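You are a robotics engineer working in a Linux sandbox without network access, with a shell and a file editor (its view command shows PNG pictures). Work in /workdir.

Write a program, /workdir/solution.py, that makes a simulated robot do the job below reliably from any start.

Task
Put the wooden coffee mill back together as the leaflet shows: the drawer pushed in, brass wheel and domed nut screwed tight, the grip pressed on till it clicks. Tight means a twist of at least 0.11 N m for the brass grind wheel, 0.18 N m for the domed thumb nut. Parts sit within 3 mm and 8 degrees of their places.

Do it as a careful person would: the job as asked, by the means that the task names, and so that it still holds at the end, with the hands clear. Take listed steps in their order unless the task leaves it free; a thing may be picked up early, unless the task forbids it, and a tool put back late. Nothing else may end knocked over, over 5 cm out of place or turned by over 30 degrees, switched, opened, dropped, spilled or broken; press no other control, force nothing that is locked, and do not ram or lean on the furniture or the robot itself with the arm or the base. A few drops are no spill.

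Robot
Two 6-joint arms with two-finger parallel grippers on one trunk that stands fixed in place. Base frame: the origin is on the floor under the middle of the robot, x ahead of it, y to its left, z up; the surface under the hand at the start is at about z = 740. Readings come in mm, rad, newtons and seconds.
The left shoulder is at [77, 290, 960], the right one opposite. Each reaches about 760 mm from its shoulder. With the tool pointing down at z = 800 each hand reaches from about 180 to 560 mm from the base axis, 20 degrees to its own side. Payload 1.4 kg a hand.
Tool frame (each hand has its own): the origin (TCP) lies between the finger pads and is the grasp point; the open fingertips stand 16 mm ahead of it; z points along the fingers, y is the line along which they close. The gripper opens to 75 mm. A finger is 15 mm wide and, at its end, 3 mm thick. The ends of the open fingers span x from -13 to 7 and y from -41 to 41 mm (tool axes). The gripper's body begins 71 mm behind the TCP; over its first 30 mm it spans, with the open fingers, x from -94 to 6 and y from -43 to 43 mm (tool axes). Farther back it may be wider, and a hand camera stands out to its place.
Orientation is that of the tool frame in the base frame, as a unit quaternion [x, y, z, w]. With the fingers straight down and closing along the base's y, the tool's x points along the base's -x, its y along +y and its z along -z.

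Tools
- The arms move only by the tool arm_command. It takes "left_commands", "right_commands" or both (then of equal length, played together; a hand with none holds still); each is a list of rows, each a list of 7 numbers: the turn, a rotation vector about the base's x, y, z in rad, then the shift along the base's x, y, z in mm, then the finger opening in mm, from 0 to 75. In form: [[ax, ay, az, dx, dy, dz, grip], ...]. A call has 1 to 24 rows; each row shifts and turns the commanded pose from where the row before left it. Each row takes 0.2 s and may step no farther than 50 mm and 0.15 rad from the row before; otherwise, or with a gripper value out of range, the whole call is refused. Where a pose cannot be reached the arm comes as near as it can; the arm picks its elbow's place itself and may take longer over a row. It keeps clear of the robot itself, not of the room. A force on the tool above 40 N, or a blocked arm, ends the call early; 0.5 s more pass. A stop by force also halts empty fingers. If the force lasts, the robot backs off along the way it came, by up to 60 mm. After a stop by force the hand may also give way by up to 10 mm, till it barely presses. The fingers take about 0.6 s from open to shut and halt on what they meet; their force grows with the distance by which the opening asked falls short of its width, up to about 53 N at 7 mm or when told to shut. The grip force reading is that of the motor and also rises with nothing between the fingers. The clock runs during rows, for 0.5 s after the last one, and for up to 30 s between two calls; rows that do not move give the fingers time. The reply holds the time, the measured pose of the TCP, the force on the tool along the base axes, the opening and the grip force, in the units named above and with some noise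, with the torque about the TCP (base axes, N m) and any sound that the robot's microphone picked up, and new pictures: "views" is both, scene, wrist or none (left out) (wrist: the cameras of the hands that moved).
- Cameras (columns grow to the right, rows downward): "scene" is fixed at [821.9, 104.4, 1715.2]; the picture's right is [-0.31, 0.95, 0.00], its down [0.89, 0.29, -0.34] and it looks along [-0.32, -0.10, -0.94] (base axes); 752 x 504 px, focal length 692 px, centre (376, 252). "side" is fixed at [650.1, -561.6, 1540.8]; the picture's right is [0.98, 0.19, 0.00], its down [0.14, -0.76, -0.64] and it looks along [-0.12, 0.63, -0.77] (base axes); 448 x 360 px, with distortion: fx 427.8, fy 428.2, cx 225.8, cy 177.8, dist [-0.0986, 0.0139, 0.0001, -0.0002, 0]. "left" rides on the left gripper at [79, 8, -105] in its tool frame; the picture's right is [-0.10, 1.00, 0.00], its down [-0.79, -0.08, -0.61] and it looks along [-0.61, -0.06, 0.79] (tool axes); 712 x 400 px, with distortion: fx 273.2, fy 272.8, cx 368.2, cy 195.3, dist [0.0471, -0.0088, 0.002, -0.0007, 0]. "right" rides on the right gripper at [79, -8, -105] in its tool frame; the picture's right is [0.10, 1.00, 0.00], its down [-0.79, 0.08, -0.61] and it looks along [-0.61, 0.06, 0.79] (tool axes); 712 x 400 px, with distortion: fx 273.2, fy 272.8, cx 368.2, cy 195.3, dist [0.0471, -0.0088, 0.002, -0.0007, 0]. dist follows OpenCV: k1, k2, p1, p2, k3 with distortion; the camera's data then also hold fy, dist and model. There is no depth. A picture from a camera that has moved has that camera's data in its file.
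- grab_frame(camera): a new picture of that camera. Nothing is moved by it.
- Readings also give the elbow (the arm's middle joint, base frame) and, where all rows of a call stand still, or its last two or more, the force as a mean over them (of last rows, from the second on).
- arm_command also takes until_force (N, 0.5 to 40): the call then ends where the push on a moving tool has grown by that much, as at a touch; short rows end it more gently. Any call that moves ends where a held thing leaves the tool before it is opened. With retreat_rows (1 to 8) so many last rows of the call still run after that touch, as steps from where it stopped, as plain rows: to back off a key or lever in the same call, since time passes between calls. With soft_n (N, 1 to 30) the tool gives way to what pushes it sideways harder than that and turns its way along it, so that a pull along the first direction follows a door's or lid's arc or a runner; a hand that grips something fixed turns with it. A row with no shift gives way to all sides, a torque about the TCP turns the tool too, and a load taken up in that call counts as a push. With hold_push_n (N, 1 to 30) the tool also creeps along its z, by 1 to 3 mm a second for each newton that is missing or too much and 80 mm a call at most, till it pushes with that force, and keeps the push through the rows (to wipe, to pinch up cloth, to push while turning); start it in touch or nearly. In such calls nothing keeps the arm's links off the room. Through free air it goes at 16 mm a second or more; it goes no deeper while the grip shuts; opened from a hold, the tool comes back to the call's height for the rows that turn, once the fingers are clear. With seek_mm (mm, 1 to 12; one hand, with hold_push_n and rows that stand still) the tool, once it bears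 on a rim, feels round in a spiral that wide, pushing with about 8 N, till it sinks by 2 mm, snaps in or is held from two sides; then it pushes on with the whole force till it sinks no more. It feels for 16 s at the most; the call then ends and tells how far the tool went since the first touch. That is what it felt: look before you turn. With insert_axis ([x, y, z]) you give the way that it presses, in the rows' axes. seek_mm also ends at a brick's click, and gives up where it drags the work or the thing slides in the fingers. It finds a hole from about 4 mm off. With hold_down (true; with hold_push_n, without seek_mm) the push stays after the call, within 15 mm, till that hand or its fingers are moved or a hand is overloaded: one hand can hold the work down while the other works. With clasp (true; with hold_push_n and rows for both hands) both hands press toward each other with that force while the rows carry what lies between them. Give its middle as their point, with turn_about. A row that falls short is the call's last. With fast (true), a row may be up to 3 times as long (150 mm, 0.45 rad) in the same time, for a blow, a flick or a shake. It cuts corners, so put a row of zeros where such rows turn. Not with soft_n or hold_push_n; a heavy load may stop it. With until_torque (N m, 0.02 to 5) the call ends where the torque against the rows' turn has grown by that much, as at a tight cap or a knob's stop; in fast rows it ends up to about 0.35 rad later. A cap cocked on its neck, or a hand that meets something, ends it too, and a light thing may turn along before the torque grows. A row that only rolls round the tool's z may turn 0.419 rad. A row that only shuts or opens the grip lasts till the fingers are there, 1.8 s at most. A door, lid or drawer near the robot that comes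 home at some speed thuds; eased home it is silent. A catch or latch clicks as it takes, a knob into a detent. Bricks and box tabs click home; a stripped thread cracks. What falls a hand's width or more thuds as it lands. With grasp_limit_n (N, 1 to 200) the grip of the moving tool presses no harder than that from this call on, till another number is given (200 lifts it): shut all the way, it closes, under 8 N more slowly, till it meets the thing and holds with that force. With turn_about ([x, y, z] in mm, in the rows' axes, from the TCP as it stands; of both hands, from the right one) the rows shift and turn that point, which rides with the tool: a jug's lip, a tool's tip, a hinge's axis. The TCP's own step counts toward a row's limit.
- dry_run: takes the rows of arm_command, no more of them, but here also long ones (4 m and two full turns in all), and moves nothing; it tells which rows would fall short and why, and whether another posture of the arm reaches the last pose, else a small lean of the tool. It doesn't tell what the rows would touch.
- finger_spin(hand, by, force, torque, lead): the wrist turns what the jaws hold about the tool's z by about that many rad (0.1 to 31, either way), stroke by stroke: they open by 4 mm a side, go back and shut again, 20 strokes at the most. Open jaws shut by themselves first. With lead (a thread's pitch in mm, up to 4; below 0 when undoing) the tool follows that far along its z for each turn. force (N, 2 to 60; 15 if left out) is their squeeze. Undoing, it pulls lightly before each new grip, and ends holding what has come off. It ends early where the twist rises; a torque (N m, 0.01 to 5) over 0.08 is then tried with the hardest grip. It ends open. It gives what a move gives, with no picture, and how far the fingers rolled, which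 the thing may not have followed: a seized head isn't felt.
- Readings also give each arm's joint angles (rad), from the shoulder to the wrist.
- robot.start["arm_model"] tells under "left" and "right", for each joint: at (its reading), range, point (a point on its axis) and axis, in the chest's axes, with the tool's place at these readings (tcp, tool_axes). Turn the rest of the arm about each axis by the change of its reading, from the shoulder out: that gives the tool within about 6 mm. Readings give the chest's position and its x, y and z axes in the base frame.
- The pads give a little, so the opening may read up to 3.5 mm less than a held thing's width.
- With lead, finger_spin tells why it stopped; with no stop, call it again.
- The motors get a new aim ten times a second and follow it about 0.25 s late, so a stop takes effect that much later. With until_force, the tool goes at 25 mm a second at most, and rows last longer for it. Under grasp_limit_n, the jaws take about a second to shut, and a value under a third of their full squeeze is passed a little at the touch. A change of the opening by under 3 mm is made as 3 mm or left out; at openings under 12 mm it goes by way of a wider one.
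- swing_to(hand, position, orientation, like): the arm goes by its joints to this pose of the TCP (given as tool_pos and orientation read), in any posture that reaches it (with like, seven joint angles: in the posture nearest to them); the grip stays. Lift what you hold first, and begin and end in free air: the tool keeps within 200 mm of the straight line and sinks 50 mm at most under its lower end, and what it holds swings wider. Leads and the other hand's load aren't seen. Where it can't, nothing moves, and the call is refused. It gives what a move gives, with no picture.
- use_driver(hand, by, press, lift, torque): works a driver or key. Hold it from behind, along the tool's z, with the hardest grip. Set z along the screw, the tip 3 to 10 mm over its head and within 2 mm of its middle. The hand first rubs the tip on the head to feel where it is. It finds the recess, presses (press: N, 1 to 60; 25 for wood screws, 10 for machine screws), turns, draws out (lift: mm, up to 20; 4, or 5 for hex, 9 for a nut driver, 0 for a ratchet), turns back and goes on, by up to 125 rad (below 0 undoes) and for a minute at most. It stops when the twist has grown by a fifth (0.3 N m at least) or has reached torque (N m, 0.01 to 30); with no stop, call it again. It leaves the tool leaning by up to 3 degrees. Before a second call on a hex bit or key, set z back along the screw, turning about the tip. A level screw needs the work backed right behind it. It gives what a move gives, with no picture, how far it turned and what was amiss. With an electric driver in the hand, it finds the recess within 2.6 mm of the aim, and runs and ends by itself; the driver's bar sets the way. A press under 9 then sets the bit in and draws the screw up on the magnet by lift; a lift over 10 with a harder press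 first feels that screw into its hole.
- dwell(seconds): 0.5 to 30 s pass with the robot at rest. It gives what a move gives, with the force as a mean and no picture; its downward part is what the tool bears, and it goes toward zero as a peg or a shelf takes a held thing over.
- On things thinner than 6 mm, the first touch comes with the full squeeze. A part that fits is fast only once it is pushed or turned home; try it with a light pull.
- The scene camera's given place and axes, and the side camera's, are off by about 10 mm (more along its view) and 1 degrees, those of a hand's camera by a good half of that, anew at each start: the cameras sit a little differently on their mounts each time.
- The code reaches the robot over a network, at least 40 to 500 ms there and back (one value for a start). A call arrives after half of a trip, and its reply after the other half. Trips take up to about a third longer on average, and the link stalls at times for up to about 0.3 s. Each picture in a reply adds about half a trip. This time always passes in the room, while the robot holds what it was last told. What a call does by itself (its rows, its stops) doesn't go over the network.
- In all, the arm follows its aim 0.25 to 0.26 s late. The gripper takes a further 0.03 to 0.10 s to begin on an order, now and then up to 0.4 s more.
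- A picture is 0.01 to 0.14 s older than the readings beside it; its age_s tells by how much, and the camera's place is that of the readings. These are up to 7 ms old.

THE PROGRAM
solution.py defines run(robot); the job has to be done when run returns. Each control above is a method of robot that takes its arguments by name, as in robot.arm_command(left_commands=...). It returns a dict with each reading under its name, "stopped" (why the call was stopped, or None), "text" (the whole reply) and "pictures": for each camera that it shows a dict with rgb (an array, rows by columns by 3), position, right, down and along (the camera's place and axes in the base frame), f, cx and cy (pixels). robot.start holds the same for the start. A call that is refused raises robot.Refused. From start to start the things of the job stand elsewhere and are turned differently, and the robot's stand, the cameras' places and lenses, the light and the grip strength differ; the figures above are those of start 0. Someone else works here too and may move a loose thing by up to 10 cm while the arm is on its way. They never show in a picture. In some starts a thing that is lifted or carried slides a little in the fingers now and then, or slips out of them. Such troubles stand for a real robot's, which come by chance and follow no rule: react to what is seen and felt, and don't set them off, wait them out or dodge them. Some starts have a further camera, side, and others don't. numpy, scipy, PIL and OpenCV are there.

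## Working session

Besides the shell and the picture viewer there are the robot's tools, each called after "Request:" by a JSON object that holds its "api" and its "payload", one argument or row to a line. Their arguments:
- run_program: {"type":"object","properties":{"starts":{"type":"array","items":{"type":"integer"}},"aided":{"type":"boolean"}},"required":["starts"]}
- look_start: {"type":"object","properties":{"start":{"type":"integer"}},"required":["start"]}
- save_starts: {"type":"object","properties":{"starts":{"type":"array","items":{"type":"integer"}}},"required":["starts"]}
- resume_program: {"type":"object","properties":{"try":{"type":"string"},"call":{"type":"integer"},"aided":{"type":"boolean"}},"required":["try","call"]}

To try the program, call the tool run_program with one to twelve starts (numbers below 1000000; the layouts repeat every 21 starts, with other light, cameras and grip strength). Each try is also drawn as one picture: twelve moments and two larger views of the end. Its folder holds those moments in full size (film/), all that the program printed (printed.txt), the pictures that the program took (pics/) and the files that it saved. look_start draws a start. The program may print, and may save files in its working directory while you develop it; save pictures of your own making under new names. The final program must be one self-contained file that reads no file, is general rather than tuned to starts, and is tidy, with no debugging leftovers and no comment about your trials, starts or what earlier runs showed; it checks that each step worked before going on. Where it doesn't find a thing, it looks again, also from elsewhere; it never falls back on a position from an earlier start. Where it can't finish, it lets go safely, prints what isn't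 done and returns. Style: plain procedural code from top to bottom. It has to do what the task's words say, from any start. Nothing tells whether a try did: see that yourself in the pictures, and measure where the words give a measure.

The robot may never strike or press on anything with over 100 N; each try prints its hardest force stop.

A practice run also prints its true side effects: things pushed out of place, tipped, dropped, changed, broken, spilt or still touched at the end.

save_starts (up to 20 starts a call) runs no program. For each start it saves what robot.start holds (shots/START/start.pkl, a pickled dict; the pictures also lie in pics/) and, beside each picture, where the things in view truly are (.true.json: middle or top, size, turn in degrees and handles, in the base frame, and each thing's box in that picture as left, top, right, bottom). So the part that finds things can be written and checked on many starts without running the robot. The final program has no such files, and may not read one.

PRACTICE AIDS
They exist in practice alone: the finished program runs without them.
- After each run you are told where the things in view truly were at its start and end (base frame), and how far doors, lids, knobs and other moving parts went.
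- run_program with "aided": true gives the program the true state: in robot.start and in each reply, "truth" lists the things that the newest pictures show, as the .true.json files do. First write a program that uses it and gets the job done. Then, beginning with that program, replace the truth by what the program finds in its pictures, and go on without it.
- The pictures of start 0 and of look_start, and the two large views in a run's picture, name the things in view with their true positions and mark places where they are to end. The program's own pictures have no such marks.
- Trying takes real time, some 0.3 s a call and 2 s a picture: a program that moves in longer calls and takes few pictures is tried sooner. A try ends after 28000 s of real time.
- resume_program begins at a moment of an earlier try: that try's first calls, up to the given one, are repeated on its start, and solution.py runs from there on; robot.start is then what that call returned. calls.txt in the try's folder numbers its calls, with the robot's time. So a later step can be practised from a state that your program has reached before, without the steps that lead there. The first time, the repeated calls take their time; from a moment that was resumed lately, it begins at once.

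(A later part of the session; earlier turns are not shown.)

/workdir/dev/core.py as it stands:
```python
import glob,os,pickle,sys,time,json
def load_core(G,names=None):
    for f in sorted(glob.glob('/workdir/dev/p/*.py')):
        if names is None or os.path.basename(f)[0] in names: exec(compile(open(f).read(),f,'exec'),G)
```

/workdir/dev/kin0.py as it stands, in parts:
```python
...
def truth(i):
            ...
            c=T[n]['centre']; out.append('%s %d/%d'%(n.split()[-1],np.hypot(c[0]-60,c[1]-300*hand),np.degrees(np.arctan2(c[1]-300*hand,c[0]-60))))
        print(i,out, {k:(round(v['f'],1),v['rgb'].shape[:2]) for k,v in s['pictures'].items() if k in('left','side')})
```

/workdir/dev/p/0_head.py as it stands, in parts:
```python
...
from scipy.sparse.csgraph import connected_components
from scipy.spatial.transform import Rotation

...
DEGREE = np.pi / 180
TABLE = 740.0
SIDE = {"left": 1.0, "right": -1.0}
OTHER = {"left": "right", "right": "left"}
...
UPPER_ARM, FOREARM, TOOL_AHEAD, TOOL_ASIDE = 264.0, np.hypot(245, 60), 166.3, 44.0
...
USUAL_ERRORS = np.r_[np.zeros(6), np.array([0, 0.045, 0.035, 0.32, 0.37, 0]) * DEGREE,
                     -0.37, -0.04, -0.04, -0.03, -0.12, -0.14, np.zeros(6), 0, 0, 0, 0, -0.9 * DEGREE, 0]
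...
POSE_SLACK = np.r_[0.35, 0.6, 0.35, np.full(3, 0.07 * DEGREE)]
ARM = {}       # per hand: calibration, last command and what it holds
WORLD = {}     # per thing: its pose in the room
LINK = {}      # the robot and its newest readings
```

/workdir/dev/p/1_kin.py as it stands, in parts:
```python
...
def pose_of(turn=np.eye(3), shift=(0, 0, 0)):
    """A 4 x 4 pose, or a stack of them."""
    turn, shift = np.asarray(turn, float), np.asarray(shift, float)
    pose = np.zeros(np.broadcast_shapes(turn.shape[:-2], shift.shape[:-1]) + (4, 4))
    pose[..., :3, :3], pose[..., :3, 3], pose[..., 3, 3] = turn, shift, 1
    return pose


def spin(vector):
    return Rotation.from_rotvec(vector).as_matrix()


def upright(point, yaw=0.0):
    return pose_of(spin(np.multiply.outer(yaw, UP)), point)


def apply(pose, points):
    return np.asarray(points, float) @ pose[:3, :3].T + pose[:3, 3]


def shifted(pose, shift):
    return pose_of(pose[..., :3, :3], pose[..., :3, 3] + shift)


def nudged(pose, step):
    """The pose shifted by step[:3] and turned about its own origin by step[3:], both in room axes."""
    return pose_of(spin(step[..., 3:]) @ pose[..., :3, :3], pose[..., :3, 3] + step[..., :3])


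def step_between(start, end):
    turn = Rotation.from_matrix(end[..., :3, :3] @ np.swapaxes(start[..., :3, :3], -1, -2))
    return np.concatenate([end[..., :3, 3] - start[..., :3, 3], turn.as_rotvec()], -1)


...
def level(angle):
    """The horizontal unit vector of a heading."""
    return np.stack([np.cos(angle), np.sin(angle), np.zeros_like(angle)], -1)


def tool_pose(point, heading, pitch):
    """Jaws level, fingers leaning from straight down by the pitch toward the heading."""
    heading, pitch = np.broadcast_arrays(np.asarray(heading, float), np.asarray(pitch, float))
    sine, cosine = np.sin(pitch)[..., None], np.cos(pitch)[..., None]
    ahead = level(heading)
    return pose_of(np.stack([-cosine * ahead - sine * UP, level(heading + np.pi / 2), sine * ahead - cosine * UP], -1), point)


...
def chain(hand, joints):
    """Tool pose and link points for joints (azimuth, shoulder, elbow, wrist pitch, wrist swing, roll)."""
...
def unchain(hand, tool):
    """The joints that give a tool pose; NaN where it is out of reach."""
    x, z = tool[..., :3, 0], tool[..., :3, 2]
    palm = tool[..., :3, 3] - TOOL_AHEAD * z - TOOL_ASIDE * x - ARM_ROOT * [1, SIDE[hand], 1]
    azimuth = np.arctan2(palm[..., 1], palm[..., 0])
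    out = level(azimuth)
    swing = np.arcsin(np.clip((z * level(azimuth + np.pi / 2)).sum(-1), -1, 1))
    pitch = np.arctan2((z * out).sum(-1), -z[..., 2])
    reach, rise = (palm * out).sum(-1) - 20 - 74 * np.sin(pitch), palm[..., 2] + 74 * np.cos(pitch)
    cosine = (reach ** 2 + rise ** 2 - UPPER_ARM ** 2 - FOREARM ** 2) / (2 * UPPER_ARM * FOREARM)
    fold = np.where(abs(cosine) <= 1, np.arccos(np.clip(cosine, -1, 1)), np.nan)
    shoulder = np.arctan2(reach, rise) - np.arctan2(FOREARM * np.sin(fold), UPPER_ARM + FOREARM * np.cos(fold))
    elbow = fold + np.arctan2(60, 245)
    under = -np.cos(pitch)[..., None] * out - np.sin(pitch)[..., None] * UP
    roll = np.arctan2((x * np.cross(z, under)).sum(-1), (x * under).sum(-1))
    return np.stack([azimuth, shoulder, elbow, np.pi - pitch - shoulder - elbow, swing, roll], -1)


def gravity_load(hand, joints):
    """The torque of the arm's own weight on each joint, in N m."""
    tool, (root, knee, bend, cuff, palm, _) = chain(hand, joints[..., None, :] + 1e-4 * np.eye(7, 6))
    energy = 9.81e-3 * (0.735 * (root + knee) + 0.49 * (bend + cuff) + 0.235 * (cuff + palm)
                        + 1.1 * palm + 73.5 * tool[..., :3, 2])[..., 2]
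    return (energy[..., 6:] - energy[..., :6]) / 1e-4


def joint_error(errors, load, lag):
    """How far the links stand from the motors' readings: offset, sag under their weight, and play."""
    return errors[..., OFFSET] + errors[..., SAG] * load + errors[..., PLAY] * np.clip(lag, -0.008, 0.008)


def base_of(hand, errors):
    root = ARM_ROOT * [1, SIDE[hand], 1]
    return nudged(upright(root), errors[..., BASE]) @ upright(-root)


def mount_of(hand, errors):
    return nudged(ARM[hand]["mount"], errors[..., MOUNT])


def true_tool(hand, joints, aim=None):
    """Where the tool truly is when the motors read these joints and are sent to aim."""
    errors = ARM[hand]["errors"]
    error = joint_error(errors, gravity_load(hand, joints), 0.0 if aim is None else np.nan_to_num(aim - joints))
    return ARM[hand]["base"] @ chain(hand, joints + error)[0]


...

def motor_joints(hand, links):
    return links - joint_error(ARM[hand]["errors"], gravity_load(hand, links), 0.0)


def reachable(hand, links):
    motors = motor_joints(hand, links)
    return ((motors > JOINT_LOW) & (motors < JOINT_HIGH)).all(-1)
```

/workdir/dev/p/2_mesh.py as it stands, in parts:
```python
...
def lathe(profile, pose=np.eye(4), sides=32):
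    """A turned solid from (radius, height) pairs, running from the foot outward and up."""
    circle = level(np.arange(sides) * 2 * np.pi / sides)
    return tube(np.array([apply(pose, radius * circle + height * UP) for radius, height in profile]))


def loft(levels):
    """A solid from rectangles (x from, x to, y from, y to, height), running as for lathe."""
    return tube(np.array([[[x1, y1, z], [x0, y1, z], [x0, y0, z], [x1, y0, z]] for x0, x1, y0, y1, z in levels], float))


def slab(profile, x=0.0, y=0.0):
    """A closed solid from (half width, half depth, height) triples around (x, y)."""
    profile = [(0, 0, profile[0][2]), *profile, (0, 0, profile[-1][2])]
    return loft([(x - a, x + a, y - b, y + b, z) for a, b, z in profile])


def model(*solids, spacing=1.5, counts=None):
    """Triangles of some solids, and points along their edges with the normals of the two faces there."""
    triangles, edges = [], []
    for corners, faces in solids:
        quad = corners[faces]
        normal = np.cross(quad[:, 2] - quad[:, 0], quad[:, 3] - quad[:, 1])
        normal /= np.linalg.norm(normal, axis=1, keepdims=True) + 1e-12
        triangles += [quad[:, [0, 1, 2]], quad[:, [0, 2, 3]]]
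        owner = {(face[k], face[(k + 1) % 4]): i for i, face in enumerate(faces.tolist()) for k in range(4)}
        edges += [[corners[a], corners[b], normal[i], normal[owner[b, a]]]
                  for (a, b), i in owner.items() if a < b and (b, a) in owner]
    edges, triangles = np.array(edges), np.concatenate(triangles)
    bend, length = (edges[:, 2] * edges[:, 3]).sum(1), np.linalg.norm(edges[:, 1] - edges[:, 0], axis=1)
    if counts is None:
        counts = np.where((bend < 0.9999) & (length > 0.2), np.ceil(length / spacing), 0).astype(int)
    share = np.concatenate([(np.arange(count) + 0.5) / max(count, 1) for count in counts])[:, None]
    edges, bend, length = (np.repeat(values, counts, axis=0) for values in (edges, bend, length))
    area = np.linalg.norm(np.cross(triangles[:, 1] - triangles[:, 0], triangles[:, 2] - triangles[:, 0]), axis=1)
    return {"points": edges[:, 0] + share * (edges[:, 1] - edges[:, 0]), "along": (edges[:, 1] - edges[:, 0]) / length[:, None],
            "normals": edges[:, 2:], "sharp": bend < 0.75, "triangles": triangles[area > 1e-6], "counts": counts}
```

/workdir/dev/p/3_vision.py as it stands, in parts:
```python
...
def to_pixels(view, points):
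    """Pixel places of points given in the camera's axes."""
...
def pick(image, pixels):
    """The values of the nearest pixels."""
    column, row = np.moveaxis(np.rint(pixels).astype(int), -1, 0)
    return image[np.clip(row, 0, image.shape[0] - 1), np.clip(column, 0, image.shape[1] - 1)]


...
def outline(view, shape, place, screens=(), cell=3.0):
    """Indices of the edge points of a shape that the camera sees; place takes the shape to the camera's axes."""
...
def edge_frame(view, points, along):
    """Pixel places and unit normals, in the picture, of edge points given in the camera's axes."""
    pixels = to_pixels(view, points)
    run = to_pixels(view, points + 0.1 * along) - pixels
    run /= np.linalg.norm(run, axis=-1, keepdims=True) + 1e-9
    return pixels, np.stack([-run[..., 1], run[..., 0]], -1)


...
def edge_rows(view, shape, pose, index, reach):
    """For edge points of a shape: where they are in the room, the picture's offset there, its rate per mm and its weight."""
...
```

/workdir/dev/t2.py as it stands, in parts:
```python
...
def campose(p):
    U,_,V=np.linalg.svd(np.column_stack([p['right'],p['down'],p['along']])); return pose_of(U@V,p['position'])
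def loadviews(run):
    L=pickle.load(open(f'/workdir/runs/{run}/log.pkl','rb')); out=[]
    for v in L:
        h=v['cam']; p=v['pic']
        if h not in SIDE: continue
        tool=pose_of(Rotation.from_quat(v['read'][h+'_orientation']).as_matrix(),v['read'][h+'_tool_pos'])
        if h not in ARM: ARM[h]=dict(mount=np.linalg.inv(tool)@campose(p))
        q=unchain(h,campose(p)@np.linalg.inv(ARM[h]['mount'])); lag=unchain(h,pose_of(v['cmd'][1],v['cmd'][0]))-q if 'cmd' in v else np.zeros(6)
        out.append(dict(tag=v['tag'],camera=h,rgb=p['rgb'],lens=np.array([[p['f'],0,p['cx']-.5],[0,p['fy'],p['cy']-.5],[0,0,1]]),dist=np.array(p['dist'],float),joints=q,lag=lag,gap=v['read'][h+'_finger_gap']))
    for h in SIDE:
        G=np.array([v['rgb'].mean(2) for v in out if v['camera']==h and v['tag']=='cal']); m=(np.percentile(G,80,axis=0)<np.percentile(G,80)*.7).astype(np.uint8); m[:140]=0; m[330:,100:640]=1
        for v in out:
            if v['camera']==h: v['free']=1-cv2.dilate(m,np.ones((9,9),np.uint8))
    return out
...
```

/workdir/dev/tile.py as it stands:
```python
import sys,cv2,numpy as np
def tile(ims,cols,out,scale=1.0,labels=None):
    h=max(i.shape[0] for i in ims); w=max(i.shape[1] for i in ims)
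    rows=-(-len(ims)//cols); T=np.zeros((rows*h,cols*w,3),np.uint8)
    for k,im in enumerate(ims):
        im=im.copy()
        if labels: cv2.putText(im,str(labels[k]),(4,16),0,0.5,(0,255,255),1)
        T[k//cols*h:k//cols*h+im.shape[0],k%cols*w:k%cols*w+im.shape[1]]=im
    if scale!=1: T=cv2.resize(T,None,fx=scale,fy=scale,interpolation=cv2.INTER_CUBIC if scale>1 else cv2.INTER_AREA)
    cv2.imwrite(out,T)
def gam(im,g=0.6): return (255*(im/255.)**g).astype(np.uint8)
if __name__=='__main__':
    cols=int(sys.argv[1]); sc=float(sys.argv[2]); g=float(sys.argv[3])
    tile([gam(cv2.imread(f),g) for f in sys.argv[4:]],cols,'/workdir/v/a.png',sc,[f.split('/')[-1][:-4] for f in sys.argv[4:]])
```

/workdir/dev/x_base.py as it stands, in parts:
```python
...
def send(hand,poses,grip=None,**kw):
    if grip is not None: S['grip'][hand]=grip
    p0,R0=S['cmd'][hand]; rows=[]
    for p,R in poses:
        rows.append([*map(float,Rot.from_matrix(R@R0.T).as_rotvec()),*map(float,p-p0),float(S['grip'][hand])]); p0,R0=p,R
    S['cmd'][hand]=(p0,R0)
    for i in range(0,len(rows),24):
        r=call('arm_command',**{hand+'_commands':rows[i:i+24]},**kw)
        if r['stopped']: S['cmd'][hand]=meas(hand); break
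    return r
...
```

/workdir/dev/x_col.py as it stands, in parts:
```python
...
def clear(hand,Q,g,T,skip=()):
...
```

```bash
cd /workdir/dev/p && python3 - <<'EOF'
s=open('1_kin.py').read()
s=s.replace('"""The joints that give a tool pose; NaN where it is out of reach."""','"""The joints that give a tool pose; out of reach, the elbow comes out straight."""')
s=s.replace('''    cosine = (reach ** 2 + rise ** 2 - UPPER_ARM ** 2 - FOREARM ** 2) / (2 * UPPER_ARM * FOREARM)
    fold = np.where(abs(cosine) <= 1, np.arccos(np.clip(cosine, -1, 1)), np.nan)
''','''    fold = np.arccos(np.clip((reach ** 2 + rise ** 2 - UPPER_ARM ** 2 - FOREARM ** 2) / (2 * UPPER_ARM * FOREARM), -1, 1))
''')
a=s.index('def true_tool'); b=s.index('def motor_joints')
s=s[:a]+'''def true_tool(hand, joints, lag):
    """Where the fingers truly are when the motors read these joints and trail their aim by lag."""
    arm = ARM[hand]
    return arm["base"] @ chain(hand, joints + joint_error(arm["errors"], gravity_load(hand, joints), lag))[0] @ arm["fingers"]


def link_joints(hand, tool):
    """The angles of the links that put the fingers at a true pose."""
    return unchain(hand, np.linalg.inv(ARM[hand]["base"]) @ tool @ np.linalg.inv(ARM[hand]["fingers"]))


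'''+s[b:]
open('1_kin.py','w').write(s)
EOF
cat >> 2_mesh.py <<'EOF'
def ring(bore, radius, low, high, pose=np.eye(4)):
    return lathe([(bore, low), (radius, low), (radius, high), (bore, high), (bore, low)], pose)


def finger(side):
    """A finger in the tool's axes, with its pad on the middle plane."""
    levels = [(0, 0, 0, -66), (-60, 7.4, 23, -66), (-60, 7.4, 23, -54), (-44, 6.7, 17.3, -38), (-33.7, 6.1, 11.4, -23),
              (-26, 5.7, 6.4, -8), (-9.6, 5.8, 2.7, 14.6), (-8, 4.4, 1, 15.5), (0, 0, 0.5, 15.5)]
    return loft([(back, front, *sorted((0.5 * side, thick * side)), z) for back, front, thick, z in levels])


def box(x, y, low, high, at=(0, 0), rounding=0.0):
    """A solid to keep clear of: its pose, its half sizes and the radius of its upright edges."""
    return upright([*at, (low + high) / 2]), np.array([x, y, (high - low) / 2]), rounding


def post(radius, low, high, at=(0, 0)):
    return box(radius, radius, low, high, at, radius)


MILL, DRAWER, CONE, BURR, SLEEVE, HOPPER = "mill box", "drawer", "cone burr", "ring burr", "sleeve", "hopper"
WHEEL, LOCK, CRANK, NUT, GRIP, LEAFLET = "brass wheel", "lock ring", "crank", "domed nut", "grip", "leaflet"
PIN = np.array([77.5, 0.0, 0.0])

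# Each thing's origin is at the middle of its foot; the crank's is under its hub, the drawer's behind its front.
SHAPES = {
    MILL: model(slab([(62.3, 62.3, 2.5), (64, 64, 4.2), (64, 64, 12.3), (62.3, 62.3, 14)]), slab([(52, 52, 14), (52, 52, 79)]),
                slab([(56.6, 56.6, 79), (57.6, 57.6, 80), (57.6, 57.6, 84), (56.6, 56.6, 85)]), ring(26.6, 28.5, 85, 90),
                lathe([(0, 85), (4.7, 85), (4.7, 152.6), (3.7, 153.6), (2.6, 153.6), (2.6, 189), (1.6, 190), (0, 190)], sides=24)),
    DRAWER: model(loft([(0, 0, 0, 0, 0), (-26, 26, 0, 76.5, 0), (-26, 26, 0, 76.5, 32.6), (-22.3, 22.3, 0, 72.8, 32.6),
                        (-22.3, 22.3, 0, 72.8, 3), (0, 0, 0, 0, 3)]), slab([(27.5, 3.65, 0), (27.5, 3.65, 37.9)], y=-3.65),
                  lathe([(0, 0), (4.5, 0), (4.5, 11), (9.8, 11), (9.8, 22), (0, 22)], pose_of(spin([np.pi / 2, 0, 0]), [0, -7.3, 20.5]))),
    CONE: model(lathe([(5.1, 0), (15.1, 0), (15.1, 3.8), (10.9, 14.4), (8.9, 14.4), (8.9, 26), (5.1, 26), (5.1, 0)])),
    BURR: model(lathe([(16.4, 0), (22, 0), (22, 18.5), (20.7, 19.8), (16.4, 19.8), (16.4, 0)])),
    SLEEVE: model(ring(5.15, 8, 0, 22)),
    HOPPER: model(lathe([(23, 0), (26, 0), (26, 17), (42, 33), (42, 48.8), (39, 48.8), (39, 34), (23, 18), (23, 0)], sides=48),
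                  ring(5.4, 10, 41, 48.8), *(slab([(15, 3.8, 44), (15, 3.8, 48.8)], x) for x in (-24, 24))),
    WHEEL: model(ring(5, 15.5, 0, 12.4)),
    LOCK: model(ring(3.2, 11.9, 0, 8.2)),
    CRANK: model(ring(3, 11, 0, 16), slab([(30, 6.6, 0), (30, 6.6, 7.5)], 39),
                 lathe([(0, 0), (9.1, 0), (9.1, 7.4), (2.8, 7.4), (2.8, 20.5), (1.8, 22), (0, 22)], upright(PIN))),
    NUT: model(lathe([(0, 0), (12.8, 0), (12.8, 13.5), (12, 13.5), (9.3, 18.7), (6.2, 20.8), (0, 21.5)])),
    GRIP: model(lathe([(0, 0), (11, 0), (11, 20.6), (14.4, 22.3), (14.6, 28.3), (13.9, 31.5), (7.1, 37), (0, 37.2)])),
    LEAFLET: model(loft([(0, 0, 0, 0, 0), (-210, 210, -96, 96, 0), (-210, 210, -1, 1, 265), (0, 0, 0, 0, 265)]), spacing=4),
}
FINGERS = {side: model(finger(side)) for side in (1, -1)}

SOLIDS = {
    MILL: [box(64, 64, 0, 14), box(52, 52, 14, 79), box(58, 58, 79, 85), post(28.5, 85, 90), post(4.8, 85, 154), post(2.8, 154, 190)],
    DRAWER: [box(28, 3.7, 0, 38, (0, -3.7)), box(10, 11, 10, 31, (0, -18)), box(26, 38, 0, 3, (0, 38)), box(26, 2, 0, 33, (0, 74.5)),
             box(2, 38, 0, 33, (-24, 38)), box(2, 38, 0, 33, (24, 38))],
    CONE: [post(15, 0, 8), post(13, 8, 15), post(9, 15, 26)], BURR: [post(22, 0, 20)], SLEEVE: [post(8, 0, 22)],
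    HOPPER: [post(26, 0, 20), post(42, 25, 49)], WHEEL: [post(16, 0, 12)], LOCK: [post(12, 0, 8)],
    CRANK: [post(11, 0, 16), box(39, 7, 0, 8, (39, 0)), post(9.5, 0, 8, PIN[:2]), post(3, 8, 22, PIN[:2])],
    NUT: [post(13, 0, 21.5)], GRIP: [post(11, 0, 21), post(14.5, 21, 37)],
    LEAFLET: [(pose_of(spin([side * np.arctan2(96, 265), 0, 0]), [0, 48 * side, 132.5]), np.array([210, 2, 141]), 0.0) for side in (1, -1)],
}
# Places that are not this job's: the robot's own trunk and the neighbouring work place with its leaflet.
KEEP_OUT = [box(150, 230, 0, 900, (0, 0)), box(190, 300, TABLE, TABLE + 22, (570, -625)), box(190, 200, TABLE, TABLE + 45, (570, -715)),
            box(45, 210, TABLE, TABLE + 268, (261, -618)), box(100, 210, TABLE, TABLE + 150, (261, -618))]


EOF
cat >> 3_vision.py <<'EOF'
def camera_pose(picture):
    left, _, right = np.linalg.svd(np.column_stack([picture["right"], picture["down"], picture["along"]]))
    return pose_of(left @ right, picture["position"])


def finger_poses(tool, gap):
    return {side: tool @ upright([0, side * gap / 2, 0]) for side in FINGERS}


def blot(mask, view, points, margin):
    """Blanks the part of a picture mask that these room points span."""
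    local = apply(np.linalg.inv(view["pose"]), points)
    hull = cv2.convexHull(np.rint(to_pixels(view, local[local[:, 2] > 5])).astype(np.int32))
    if hull is not None:
        cv2.fillConvexPoly(mask, hull, 0)
        cv2.polylines(mask, [hull], True, 0, 2 * margin)


def view_of(camera, picture):
    """A picture with its camera's true pose, and with the robot itself masked out."""
    rgb = np.ascontiguousarray(picture["rgb"][..., :3])
    view = {"camera": camera, "rgb": rgb, "image": cv2.GaussianBlur(rgb.astype(np.float32), (0, 0), 0.6),
            "lens": np.array([[picture["f"], 0, picture["cx"] - 0.5], [0, picture.get("fy", picture["f"]), picture["cy"] - 0.5], [0, 0, 1]]),
            "dist": np.array(picture.get("dist", np.zeros(5)), float), "free": np.pad(np.ones(np.subtract(rgb.shape[:2], 8), np.uint8), 4)}
    if camera in SIDE:
        arm = ARM[camera]
        joints = unchain(camera, camera_pose(picture) @ np.linalg.inv(arm["mount"]))
        view.update(joints=joints, lag=unchain(camera, arm["aim"]) - joints, gap=gap_of(camera))
        view["tool"] = true_tool(camera, joints, view["lag"])
        view["pose"] = view["tool"] @ eye_of(camera)
        blot(view["free"], view, apply(view["tool"], slab([(52, 62, -92), (52, 62, -60)], -42)[0]), 5)
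    else:
        view["pose"] = LINK.get(camera, camera_pose(picture))
    view["fingers"] = {}
    for hand in SIDE:
        tool = view["tool"] if hand == camera else tool_now(hand)
        view["fingers"][hand] = [apply(pose, FINGERS[side]["triangles"]) for side, pose in finger_poses(tool, gap_of(hand)).items()]
        if hand != camera:
            centres, radii = arm_balls(hand, link_joints(hand, tool)[None], np.zeros((0, 4)))
            centres = apply(np.linalg.inv(view["pose"]), centres[0])
            for centre, pixel, radius in zip(centres, to_pixels(view, centres), radii):
                if centre[2] > radius:
                    cv2.circle(view["free"], np.rint(pixel).astype(int), int(view["lens"][0, 0] * (radius + 4) / centre[2]), 0, -1)
    return view


def eye_of(hand):
    """The hand camera's pose in the axes of the fingers."""
    return np.linalg.inv(ARM[hand]["fingers"]) @ mount_of(hand, ARM[hand]["errors"])


def look(camera):
    return view_of(camera, LINK["robot"].grab_frame(camera=camera)["pictures"][camera])


def seen_edges(view, name, pose, others, cell=3.0):
    """The outline of a thing, less what the fingers and the other things cover."""
    to_camera = np.linalg.inv(view["pose"])
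    sight = pose[:3, 3] - view["pose"][:3, 3]
    screens = [triangles for pair in view["fingers"].values() for triangles in pair]
    for other, other_pose in others.items():
        offset = other_pose[:3, 3] - view["pose"][:3, 3]
        aside = np.linalg.norm(offset - sight * np.clip(offset @ sight / (sight @ sight), 0, 1))
        if other != name and aside < EXTENT[name] + EXTENT[other]:
            screens.append(apply(other_pose, SHAPES[other]["triangles"]))
    return outline(view, SHAPES[name], to_camera @ pose, [apply(to_camera, triangles) for triangles in screens], cell)


def fit(views, poses, spreads, reaches=(3, 2, 1.5, 1.2, 1), slack=POSE_SLACK):
    """Moves things, and the cameras within their slack, till the things' outlines lie on the pictures' edges.

    Returns the new poses and, for each thing, the share of its outline that lies on an edge and that outline's length.
    """
    names, views = list(poses), [dict(view) for view in views]
    first = np.array([*poses.values(), *(view["pose"] for view in views)])
    trust = 1 / np.r_[np.concatenate([spreads[name] for name in names]), np.tile(slack, len(views))] ** 2
    now, edges = first, {}
    for turn, reach in enumerate(reaches):
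        system, pull = np.diag(trust), -trust * step_between(first, now).ravel()
        placed = {**WORLD, **dict(zip(names, now))}
        on_edge, total = np.zeros(len(names)), np.zeros(len(names))
        for k, view in enumerate(views, len(names)):
            view["pose"] = now[k]
            for i, name in enumerate(names):
                if turn % 2 == 0:
                    edges[k, i] = seen_edges(view, name, now[i], placed)
                if len(edges[k, i]) < 4:
                    continue
                points, offset, rate, weight = edge_rows(view, SHAPES[name], now[i], edges[k, i], reach)
                rows = np.c_[rate, np.cross(points - now[i, :3, 3], rate), -rate, -np.cross(points - now[k, :3, 3], rate)]
                where = np.r_[6 * i:6 * i + 6, 6 * k:6 * k + 6]
                system[np.ix_(where, where)] += rows.T @ (rows * weight[:, None]) / EDGE_NOISE ** 2
                pull[where] += rows.T @ (weight * offset) / EDGE_NOISE ** 2
                on_edge[i] += (weight > 0.12).sum()
                total[i] += len(weight)
        now = nudged(now, np.linalg.solve(system, pull).reshape(-1, 6))
    return dict(zip(names, now)), {name: (on_edge[i] / max(total[i], 1), total[i]) for i, name in enumerate(names)}, now[len(names):]


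def edge_score(view, name, pose, shifts, others):
    """For each shift of a thing: how much of its outline runs along edges, and that outline's length."""
    index = seen_edges(view, name, pose, others, 4.0)
    if not len(index):
        return np.zeros(len(shifts)), 0
    if "slope" not in view:
        smooth = cv2.GaussianBlur(view["image"], (0, 0), 0.8)
        across, down = (cv2.Sobel(smooth, -1, *way) / 8 for way in ((1, 0), (0, 1)))
        terms = np.dstack([(across ** 2 - down ** 2).sum(2), 2 * (across * down).sum(2)])
        view["slope"] = terms * (view["free"] / ((across ** 2 + down ** 2).sum(2) + 16))[..., None]
    to_camera = np.linalg.inv(view["pose"])
    points = apply(to_camera @ pose, SHAPES[name]["points"][index])
    x, y = edge_frame(view, points, SHAPES[name]["along"][index] @ (to_camera @ pose)[:3, :3].T)[1].T
    slope = pick(view["slope"], to_pixels(view, points + (shifts @ to_camera[:3, :3].T)[:, None]))
    return np.maximum(slope[..., 0] * (x * x - y * y) + slope[..., 1] * 2 * x * y, 0).sum(1), len(index)


def grid(span, step, heights=(0,)):
    line = np.arange(-np.ceil(span / step), np.ceil(span / step) + 1) * step
    return np.stack(np.meshgrid(line, line, heights), -1).reshape(-1, 3)


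def best_place(views, name, poses, shifts):
    """Of some poses of a thing, each with some shifts, the one whose outline the pictures bear out best."""
    scores = []
    for pose in poses:
        parts = [edge_score(view, name, pose, shifts, WORLD) for view in views]
        scores.append(sum(score for score, _ in parts) / (sum(count for _, count in parts) + 10))
    which, shift = np.unravel_index(np.argmax(scores), np.shape(scores))
    return shifted(poses[which], shifts[shift]), scores[which][shift]


EOF
cat >> 2_mesh.py <<'EOF'
EXTENT = {name: np.linalg.norm(shape["points"], axis=1).max() for name, shape in SHAPES.items()}


EOF
cat >> 0_head.py <<'EOF'
EDGE_NOISE = 0.7
USUAL_LAG = np.array([0.0, 0.0, 10.0])


class Trouble(Exception):
    """A step of the job that could not be done."""


EOF
cat > 5_motion.py <<'EOF'
# ---------------------------------------------------------------- keeping clear

def hand_balls(hand, gap, load=None):
    """Balls (x, y, z, radius) in the tool's axes that cover the fingers and what they hold."""
    balls = [(x, side * (gap / 2 + thick), z, thick + 0.5) for side in (1, -1)
             for back, thick, z in ((-8, 1.2, 14), (-14, 2, 7), (-19, 2.6, -1), (-24, 3.5, -11), (-29, 5.5, -23), (-36, 8.5, -38), (-48, 11.5, -55))
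             for x in np.linspace(back, 6 - thick, 4)]
    if load is not None:
        name, hold = load
        points = SHAPES[name]["points"]
        points = points[np.unique(points // (EXTENT[name] / 4) @ [1, 99, 9999], return_index=True)[1]]
        balls += [(*point, 0.0) for point in apply(hold, points)]
    return np.array(balls)


def arm_balls(hand, links, balls):
    """Centres and radii of balls that cover an arm, with these further ones on its tool, for each row of joints."""
    tool, (root, knee, bend, cuff, palm, under) = chain(hand, links)
    body = ([(x, y, -86, 17) for x in (-9, -44, -79) for y in (-31, 0, 31)] + [(-44, 0, z, 33) for z in (-110, -135, -160, -180)]
            + [(x, 4 * SIDE[hand], -115, 9) for x in (0, 20, 40, 60)] + [(84, 8 * SIDE[hand], -111, 17)])
    balls, tool = np.r_[body, balls], tool @ ARM[hand]["fingers"]
    share = np.linspace(0, 1, 11)[:, None]
    centres = np.concatenate([balls[:, :3] @ np.swapaxes(tool[:, :3, :3], 1, 2) + tool[:, None, :3, 3],
                              root[:, None] + share * (knee - root)[:, None], bend[:, None] + (0.15 + 0.85 * share) * (cuff - bend)[:, None],
                              np.stack([knee, cuff, palm - 55 * under, cuff - 45 * under], 1)], 1)
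    return apply(ARM[hand]["base"], centres), np.r_[balls[:, 3], np.full(22, 27.0), 45, 42, 38, 30]


def solids_but(*names):
    """The solids of all things but these, and of the places that are not this job's."""
    return KEEP_OUT + [(pose @ local, half, rounding) for name, pose in WORLD.items() if name not in names
                       for local, half, rounding in SOLIDS[name]]


def distance_to(solids, points):
    """How far each point lies outside of the nearest solid."""
    nearest = np.full(points.shape[:-1], np.inf)
    for pose, half, rounding in solids:
        x, y, z = np.moveaxis(abs((points - pose[:3, 3]) @ pose[:3, :3]) - half + [rounding, rounding, 0], -1, 0)
        flat = np.hypot(np.maximum(x, 0), np.maximum(y, 0)) + np.minimum(np.maximum(x, y), 0) - rounding
        nearest = np.minimum(nearest, np.hypot(np.maximum(flat, 0), np.maximum(z, 0)) + np.minimum(np.maximum(flat, z), 0))
    return nearest


def clearance(hand, links, balls, solids, both=True):
    """The least distance from the arm to the solids, the table and the other arm, for each row of joints.

    The fingers and their load may come down to the table.
    """
    centres, radii = arm_balls(hand, links, balls)
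    room = np.minimum(distance_to(solids, centres), centres[..., 2] - TABLE + np.where(radii < 9, 8, 0)) - radii
    if both:
        other = OTHER[hand]
        others, other_radii = arm_balls(other, link_joints(other, tool_now(other))[None], hand_balls(other, gap_of(other))[1::4])
        apart = cdist(centres.reshape(-1, 3), others[0]) - other_radii
        room = np.minimum(room, apart.min(1).reshape(room.shape) - radii - 6)
    return np.where(reachable(hand, links), room.min(1), -100.0)


def room_for(hand, tools, balls, solids, both=True):
    """The clearance at true tool poses, of any array shape; -100 where the arm does not reach."""
    links = link_joints(hand, tools.reshape(-1, 4, 4))
    room, within = np.full(len(links), -100.0), np.where(reachable(hand, links))[0]
    for part in np.array_split(within, len(within) // 400 + 1):
        if len(part):
            room[part] = clearance(hand, links[part], balls, solids, both)
    return room.reshape(tools.shape[:-2])


def route(hand, goal, margin=14.0):
    """Corners of a way in joint space from where the arm is to the goal's joints."""
    arm = ARM[hand]
    balls, solids = hand_balls(hand, gap_of(hand), arm["load"]), solids_but(*(arm["load"] or ())[:1])
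    start = link_joints(hand, tool_now(hand))
    ends = np.array([start, goal])
    end_room = np.minimum(clearance(hand, ends, balls, solids), margin) - 1

    def passable(a, b):
        links = a + (b - a) * np.linspace(0, 1, int(abs(b - a).max() / 0.025) + 2)[:, None]
        needed = np.minimum((end_room + 120 * abs(links[:, None] - ends).max(2) * np.where(end_room < -50, 10, 0.4)).min(1), margin)
        return (clearance(hand, links, balls, solids) >= needed).all()

    random = np.random.default_rng(0)
    trees, way = ([[start]], [[goal]]), [start, goal] if passable(start, goal) else None
    for turn in range(1500):
        if way:
            break
        near, far = trees[turn % 2], trees[1 - turn % 2]
        wander = 0.15 + turn / 600
        corner = near[random.integers(len(near))][-1] + wander * (random.normal(0, [0.5, 1, 1, 1, 0.6, 0.6]) - [0, 0.6, 0, 0, 0, 0])
        branch = min(near, key=lambda path: abs(path[-1] - corner).sum())
        if clearance(hand, corner[None], balls, solids)[0] > margin and passable(branch[-1], corner):
            near.append(branch + [corner])
            for other in sorted(far, key=lambda path: abs(path[-1] - corner).sum())[:2]:
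                if not way and passable(corner, other[-1]):
                    way = (near[-1] + other[::-1])[::1 - 2 * (turn % 2)]
    if not way:
        raise Trouble(f"the {hand} arm finds no free way")
    corners = way[:1]
    while len(way) > 1:
        way = way[next(k for k in range(len(way) - 1, 0, -1) if k == 1 or passable(way[0], way[k])):]
        corners.append(way[0])
    return corners


# ---------------------------------------------------------------- moving

def read_pose(hand):
    reading = LINK["reading"]
    return pose_of(Rotation.from_quat(reading[hand + "_orientation"]).as_matrix(), reading[hand + "_tool_pos"])


def tool_now(hand):
    joints = unchain(hand, read_pose(hand))
    return true_tool(hand, joints, unchain(hand, ARM[hand]["aim"]) - joints)


def gap_of(hand):
    return float(np.clip(LINK["reading"][hand + "_finger_gap"], 0, 75))


def force_on(hand):
    reading = LINK["reading"]
    return np.array(reading.get(hand + "_mean force", reading[hand + "_force"]), float)


def send(hand, aims, opening=None, rest=1, **options):
    """Plays a row of commanded poses and then rests for some rows; returns why it was stopped, if it was."""
    arm = ARM[hand]
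    if opening is not None:
        arm["opening"] = float(np.clip(opening, 0, 75))
    aims = np.array([arm["aim"], *aims])
    steps = np.r_[step_between(aims[:-1], aims[1:]) if len(aims) > 1 else np.zeros((0, 6)), np.zeros((rest, 6))]
    rows = [[*step[3:], *step[:3], arm["opening"]] for step in steps.tolist()]
    arm["aim"], stopped = aims[-1], None
    for part in np.array_split(np.array(rows), -(-len(rows) // 24)):
        LINK["reading"] = LINK["robot"].arm_command(**{hand + "_commands": part.tolist()}, **options)
        stopped = LINK["reading"]["stopped"]
        if stopped:
            arm["aim"] = shifted(read_pose(hand), USUAL_LAG)
            break
    if arm["load"]:
        WORLD[arm["load"][0]] = tool_now(hand) @ arm["load"][1]
    return stopped


def paced(poses, pace, turn=0.11):
    """Picks rows from a fine row of poses: they ease in and out, and none is longer than pace (mm) or turn."""
    steps = step_between(poses[:-1], poses[1:])
    length = np.r_[0, np.cumsum(np.maximum(np.linalg.norm(steps[:, :3], axis=1) / pace, np.linalg.norm(steps[:, 3:], axis=1) / turn) + 1e-9)]
    count = int(np.ceil(length[-1] + min(2.5, 2 * length[-1])))
    speed = np.minimum(np.minimum(np.arange(1, count + 1), np.arange(count, 0, -1)), 3)
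    at = np.interp(np.cumsum(speed) / speed.sum() * length[-1], length, np.arange(len(poses)))
    index = np.minimum(at.astype(int), len(steps) - 1)
    return nudged(poses[index], steps[index] * (at - index)[:, None])


def between(start, end, count=12):
    return nudged(start, np.linspace(0, 1, count)[:, None] * step_between(start, end))


def follow(hand, tools, pace=20.0, lag=None, **options):
    """Moves through a fine row of true poses, from where the tool is. The command keeps its lead unless a lag is given."""
    aims = chain(hand, motor_joints(hand, link_joints(hand, tools)))[0]
    lead = step_between(aims[0], ARM[hand]["aim"])
    final = lead if lag is None else np.r_[lag, 0, 0, 0]
    aims = nudged(aims, lead + np.linspace(0, 1, len(aims))[:, None] * (final - lead))
    return send(hand, paced(aims, pace), **options)


def glide(hand, tool, pace=15.0, **options):
    return follow(hand, between(tool_now(hand), tool), pace, **options)


def travel(hand, tool, pace=32.0, **options):
    """Goes to a true pose by a free way."""
    corners = route(hand, link_joints(hand, tool))
    for a, b in zip(corners, corners[1:]):
        tools = ARM[hand]["base"] @ chain(hand, np.linspace(a, b, 40))[0] @ ARM[hand]["fingers"]
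        if follow(hand, tools, pace, USUAL_LAG, **options):
            raise Trouble(f"the {hand} arm was stopped on its way")


def settle(hand, tool, flat=0.7, high=1.0, tries=8):
    """Shifts the command till the soft arm rests at a true pose; returns whether it got there."""
    for attempt in range(tries + 1):
        miss = step_between(tool_now(hand), tool)
        tilt = np.linalg.norm(miss[3:])
        if np.hypot(*miss[:2]) < flat and abs(miss[2]) < high and tilt < 0.8 * DEGREE:
            return True
        if attempt < tries:
            miss[3:] *= tilt > 0.5 * DEGREE
            send(hand, paced(between(ARM[hand]["aim"], nudged(ARM[hand]["aim"], miss)), 15))
    return False


EOF
sed -i 's/^from scipy.spatial.transform import Rotation/from scipy.spatial.distance import cdist\nfrom scipy.spatial.transform import Rotation/' 0_head.py
cd .. && cat > lay.py <<'EOF'
from core import *; load_core(globals())
import kin0
np.set_printoptions(precision=1,suppress=True,linewidth=170)
NAMES={'table mill box':MILL,'grounds tray':DRAWER,'cone burr':CONE,'ring burr':BURR,'white sleeve':SLEEVE,'green hopper':HOPPER,'brass grind wheel':WHEEL,'red lock ring':LOCK,'black crank':CRANK,'domed thumb nut':NUT,'wooden crank grip':GRIP,'leaflet':LEAFLET}
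ORIGIN={CRANK:[-38,0,0],DRAWER:[0,-23.6,0]}
def true_world(T):
    return {NAMES[n]:upright([*t['centre'][:2],TABLE],np.radians(t['yaw']))@upright(ORIGIN.get(NAMES[n],[0,0,0])) for n,t in T.items() if n in NAMES}
def setup(i):
    WORLD.clear(); WORLD.update(true_world(kin0.truth(i))); r={}
    for h in SIDE:
        e=USUAL_ERRORS.copy(); aim=tool_pose([400,430*SIDE[h],1000],0,.2)
        ARM[h]=dict(errors=e,base=base_of(h,e),fingers=np.eye(4),aim=aim,load=None,opening=75,mount=pose_of(np.eye(3),[79,8*SIDE[h],-105]))
        r[h+'_orientation']=Rotation.from_matrix(aim[:3,:3]).as_quat(); r[h+'_tool_pos']=aim[:3,3]; r[h+'_finger_gap']=75
    LINK['reading']=r
if __name__=='__main__':
    G={CONE:(20,18),BURR:(10,44),SLEEVE:(12,16),WHEEL:(3,32),LOCK:(2,24),NUT:(3,26),GRIP:(20,29)}
    for i in range(20):
        setup(i); out=f'{i:2d} mill {WORLD[MILL][:2,3]} lf {WORLD[LEAFLET][:2,3]}'
        for n,(z,w) in G.items():
            best=[]
            for h in SIDE:
                H,P=np.meshgrid(np.radians(np.arange(-110,111,5)),np.radians(np.arange(25,61,5)))
                T=tool_pose(WORLD[n][:3,3]+[0,0,z],H,P)@upright([-3,0,-14])
                room=room_for(h,T,hand_balls(h,w+16),solids_but(n),False); k=np.unravel_index(room.argmax(),room.shape); best.append(((room>5).sum(),room[k],h[0],np.degrees(H[k]),np.degrees(P[k])))
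            b=max(best); out+=' |%s %d %.0f %s'%(n.split()[-1][:4] if n!=CONE else 'cone',*b[:3])
        near=min((distance_to([(WORLD[n]@l,hf,r) for l,hf,r in SOLIDS[n]],WORLD[MILL][:3,3]+[0,0,7]),n) for n in WORLD if n!=MILL)
        print(out,'near %.0f %s'%near)
EOF
time python3 lay.py
```

```text
 0 mill [503. -16.] lf [271.  70.] |cone 147 26 r |burr 53 16 r |slee 32 17 r |whee 33 9 l |ring 6 7 l |nut 0 -4 l |grip 176 26 l near 104 domed nutTraceback (most recent call last):
  File "/workdir/dev/lay.py", line 18, in <module>
    setup(i); out=f'{i:2d} mill {WORLD[MILL][:2,3]} lf {WORLD[LEAFLET][:2,3]}'
                                                        ~~~~~^^^^^^^^^
KeyError: 'leaflet'

real	0m0.:00s
user	0m0.996s
sys	0m0.098s
```

```bash
cd /workdir/dev; python3 - <<'EOF'
s=open('lay.py').read()
s=s.replace("r={}\n","r={}; WORLD.setdefault(LEAFLET,upright([272,WORLD[MILL][1,3]+7,TABLE],np.pi/2))\n")
open('lay.py','w').write(s)
import kin0
print([kin0.truth(i).get('leaflet',{}).get('centre') for i in range(20)])
EOF
time python3 lay.py
```

```text
[[271.0, 70.0, 873.0], None, [261.0, -10.0, 873.0], None, [267.0, -3.0, 873.0], None, [275.0, -13.0, 873.0], [269.0, 3.0, 873.0], None, [278.0, -25.0, 873.0], [286.0, -4.0, 873.0], [282.0, -24.0, 873.0], None, None, [261.0, -10.0, 873.0], [261.0, -10.0, 873.0], [266.0, 1.0, 873.0], None, None, None]
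 0 mill [503. -16.] lf [271.  70.] |cone 147 26 r |burr 53 16 r |slee 32 17 r |whee 33 9 l |ring 6 7 l |nut 0 -4 l |grip 176 26 l near 104 domed nut
 1 mill [524. -15.] lf [272.  -8.] |cone 158 26 r |burr 53 16 r |slee 155 18 r |whee 66 9 l |ring 96 8 l |nut 14 8 l |grip 9 11 l near 111 brass wheel
 2 mill [452.  -7.] lf [261. -10.] |cone 129 26 r |burr 36 16 r |slee 92 17 r |whee 89 9 l |ring 71 8 l |nut 0 -3 r |grip 210 26 l near 93 leaflet
 3 mill [500. -14.] lf [272.  -7.] |cone 15 12 r |burr 68 16 r |slee 84 18 r |whee 32 8 l |ring 192 8 l |nut 5 8 l |grip 155 26 l near 104 cone burr
 4 mill [464.   9.] lf [267.  -3.] |cone 10 13 r |burr 30 16 r |slee 123 18 r |whee 70 9 l |ring 145 8 l |nut 62 8 l |grip 27 25 l near 86 ring burr
 5 mill [484. -11.] lf [272.  -4.] |cone 70 25 r |burr 57 16 r |slee 103 18 r |whee 55 9 l |ring 116 8 l |nut 117 9 l |grip 266 26 l near 114 leaflet
 6 mill [461.  -7.] lf [275. -13.] |cone 25 21 r |burr 38 16 r |slee 103 18 r |whee 75 9 l |ring 141 8 l |nut 56 8 l |grip 174 26 l near 88 leaflet
 7 mill [471.  -4.] lf [269.   3.] |cone 139 26 r |burr 59 16 r |slee 130 18 r |whee 50 9 l |ring 59 8 l |nut 7 8 l |grip 171 26 l near 103 ring burr
 8 mill [500. -17.] lf [272. -10.] |cone 157 26 r |burr 40 16 r |slee 162 18 r |whee 72 9 l |ring 174 8 l |nut 54 8 l |grip 202 26 l near 110 ring burr
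 9 mill [483. -19.] lf [278. -25.] |cone 12 11 r |burr 38 16 r |slee 114 18 r |whee 50 9 l |ring 126 8 l |nut 0 -5 l |grip 160 26 l near 101 ring burr
10 mill [529.  -2.] lf [286.  -4.] |cone 94 23 r |burr 37 16 r |slee 155 18 r |whee 51 9 l |ring 115 8 l |nut 21 8 l |grip 272 26 l near 115 cone burr
11 mill [465. -23.] lf [282. -24.] |cone 106 26 r |burr 29 16 r |slee 103 18 r |whee 67 9 l |ring 166 8 l |nut 0 4 l |grip 10 21 l near 85 leaflet
12 mill [444. -13.] lf [272.  -6.] |cone 89 26 r |burr 37 16 r |slee 56 17 r |whee 53 9 l |ring 112 8 l |nut 0 4 l |grip 242 26 l near 74 leaflet
13 mill [451.   3.] lf [272.  10.] |cone 144 26 r |burr 47 16 r |slee 150 18 r |whee 1 5 l |ring 140 8 l |nut 5 8 l |grip 0 -5 l near 81 leaflet
14 mill [446.  -6.] lf [261. -10.] |cone 22 21 r |burr 42 16 r |slee 162 18 r |whee 73 9 l |ring 141 8 l |nut 2 6 r |grip 5 8 l near 87 leaflet
15 mill [465.  -2.] lf [261. -10.] |cone 145 26 r |burr 42 16 r |slee 153 18 r |whee 66 9 l |ring 161 8 l |nut 0 -7 l |grip 248 26 l near 106 leaflet
16 mill [464.   1.] lf [266.   1.] |cone 119 23 r |burr 44 16 r |slee 90 18 r |whee 78 9 l |ring 131 8 l |nut 61 8 l |grip 275 26 l near 100 leaflet
17 mill [445.  -1.] lf [272.   6.] |cone 127 26 r |burr 49 16 r |slee 110 18 r |whee 54 9 l |ring 128 8 l |nut 26 8 l |grip 255 26 l near 75 leaflet
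18 mill [455.   8.] lf [272.  15.] |cone 53 25 r |burr 43 16 r |slee 141 18 r |whee 57 9 l |ring 57 8 l |nut 0 -21 l |grip 70 25 l near 85 leaflet
19 mill [462.   5.] lf [272.  12.] |cone 24 11 r |burr 48 16 r |slee 129 18 r |whee 61 9 l |ring 106 8 l |nut 38 8 l |grip 275 26 l near 92 leaflet
real	0m7.971s
user	0m7.688s
sys	0m0.456s
```

```bash
cd /workdir/dev; cat > plot.py <<'EOF'
COL={'mill box':(60,100,160),'drawer':(30,130,220),'cone burr':(120,120,120),'ring burr':(0,0,0),'sleeve':(255,200,100),'hopper':(40,140,40),'brass wheel':(0,200,220),'lock ring':(0,0,255),'crank':(50,50,50),'domed nut':(255,0,255),'grip':(100,170,230),'leaflet':(200,200,200)}
def plot(W,label='',s=0.46,extra=()):
    im=np.full((int(620*s),int(700*s),3),255,np.uint8); f=lambda P:np.rint(np.c_[(350-P[:,1]),(820-P[:,0])]*s).astype(np.int32)
    for x in range(300,801,100): cv2.line(im,(0,int((820-x)*s)),(999,int((820-x)*s)),(235,235,235),1)
    for h in SIDE: cv2.circle(im,tuple(f(np.array([[60,300*SIDE[h],0]]))[0]),int(660*s),(255,220,220),1)
    for n,P in W.items():
        for l,hf,r in SOLIDS[n]:
            if r: pts=level(np.arange(20)*np.pi/10)*r
            else: pts=np.array([[a,b,c] for a in(-1,1) for b in(-1,1) for c in(-1,1)])*hf
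            cv2.fillConvexPoly(im,cv2.convexHull(f(apply(P@l,pts))),COL[n])
    if 'mill box' in W: cv2.polylines(im,[f(apply(W['mill box'],[[-26,-64,0],[26,-64,0]]))],False,(0,0,255),2)
    for pts,rad in extra:
        for p,r in zip(f(pts),rad): cv2.circle(im,tuple(p),max(1,int(r*s)),(255,120,0),1)
    cv2.putText(im,label,(3,14),0,.5,(0,0,0),1); im[-1]=0; im[:,-1]=0
    return im
EOF
cat > lay2.py <<'EOF'
from lay import *
from tile import *
exec(open('plot.py').read())
ims=[]
for i in range(20): setup(i); ims.append(plot(WORLD,str(i)))
tile(ims,5,'/workdir/v/a.png')
EOF
python3 lay2.py
```

```text
(no output)
```

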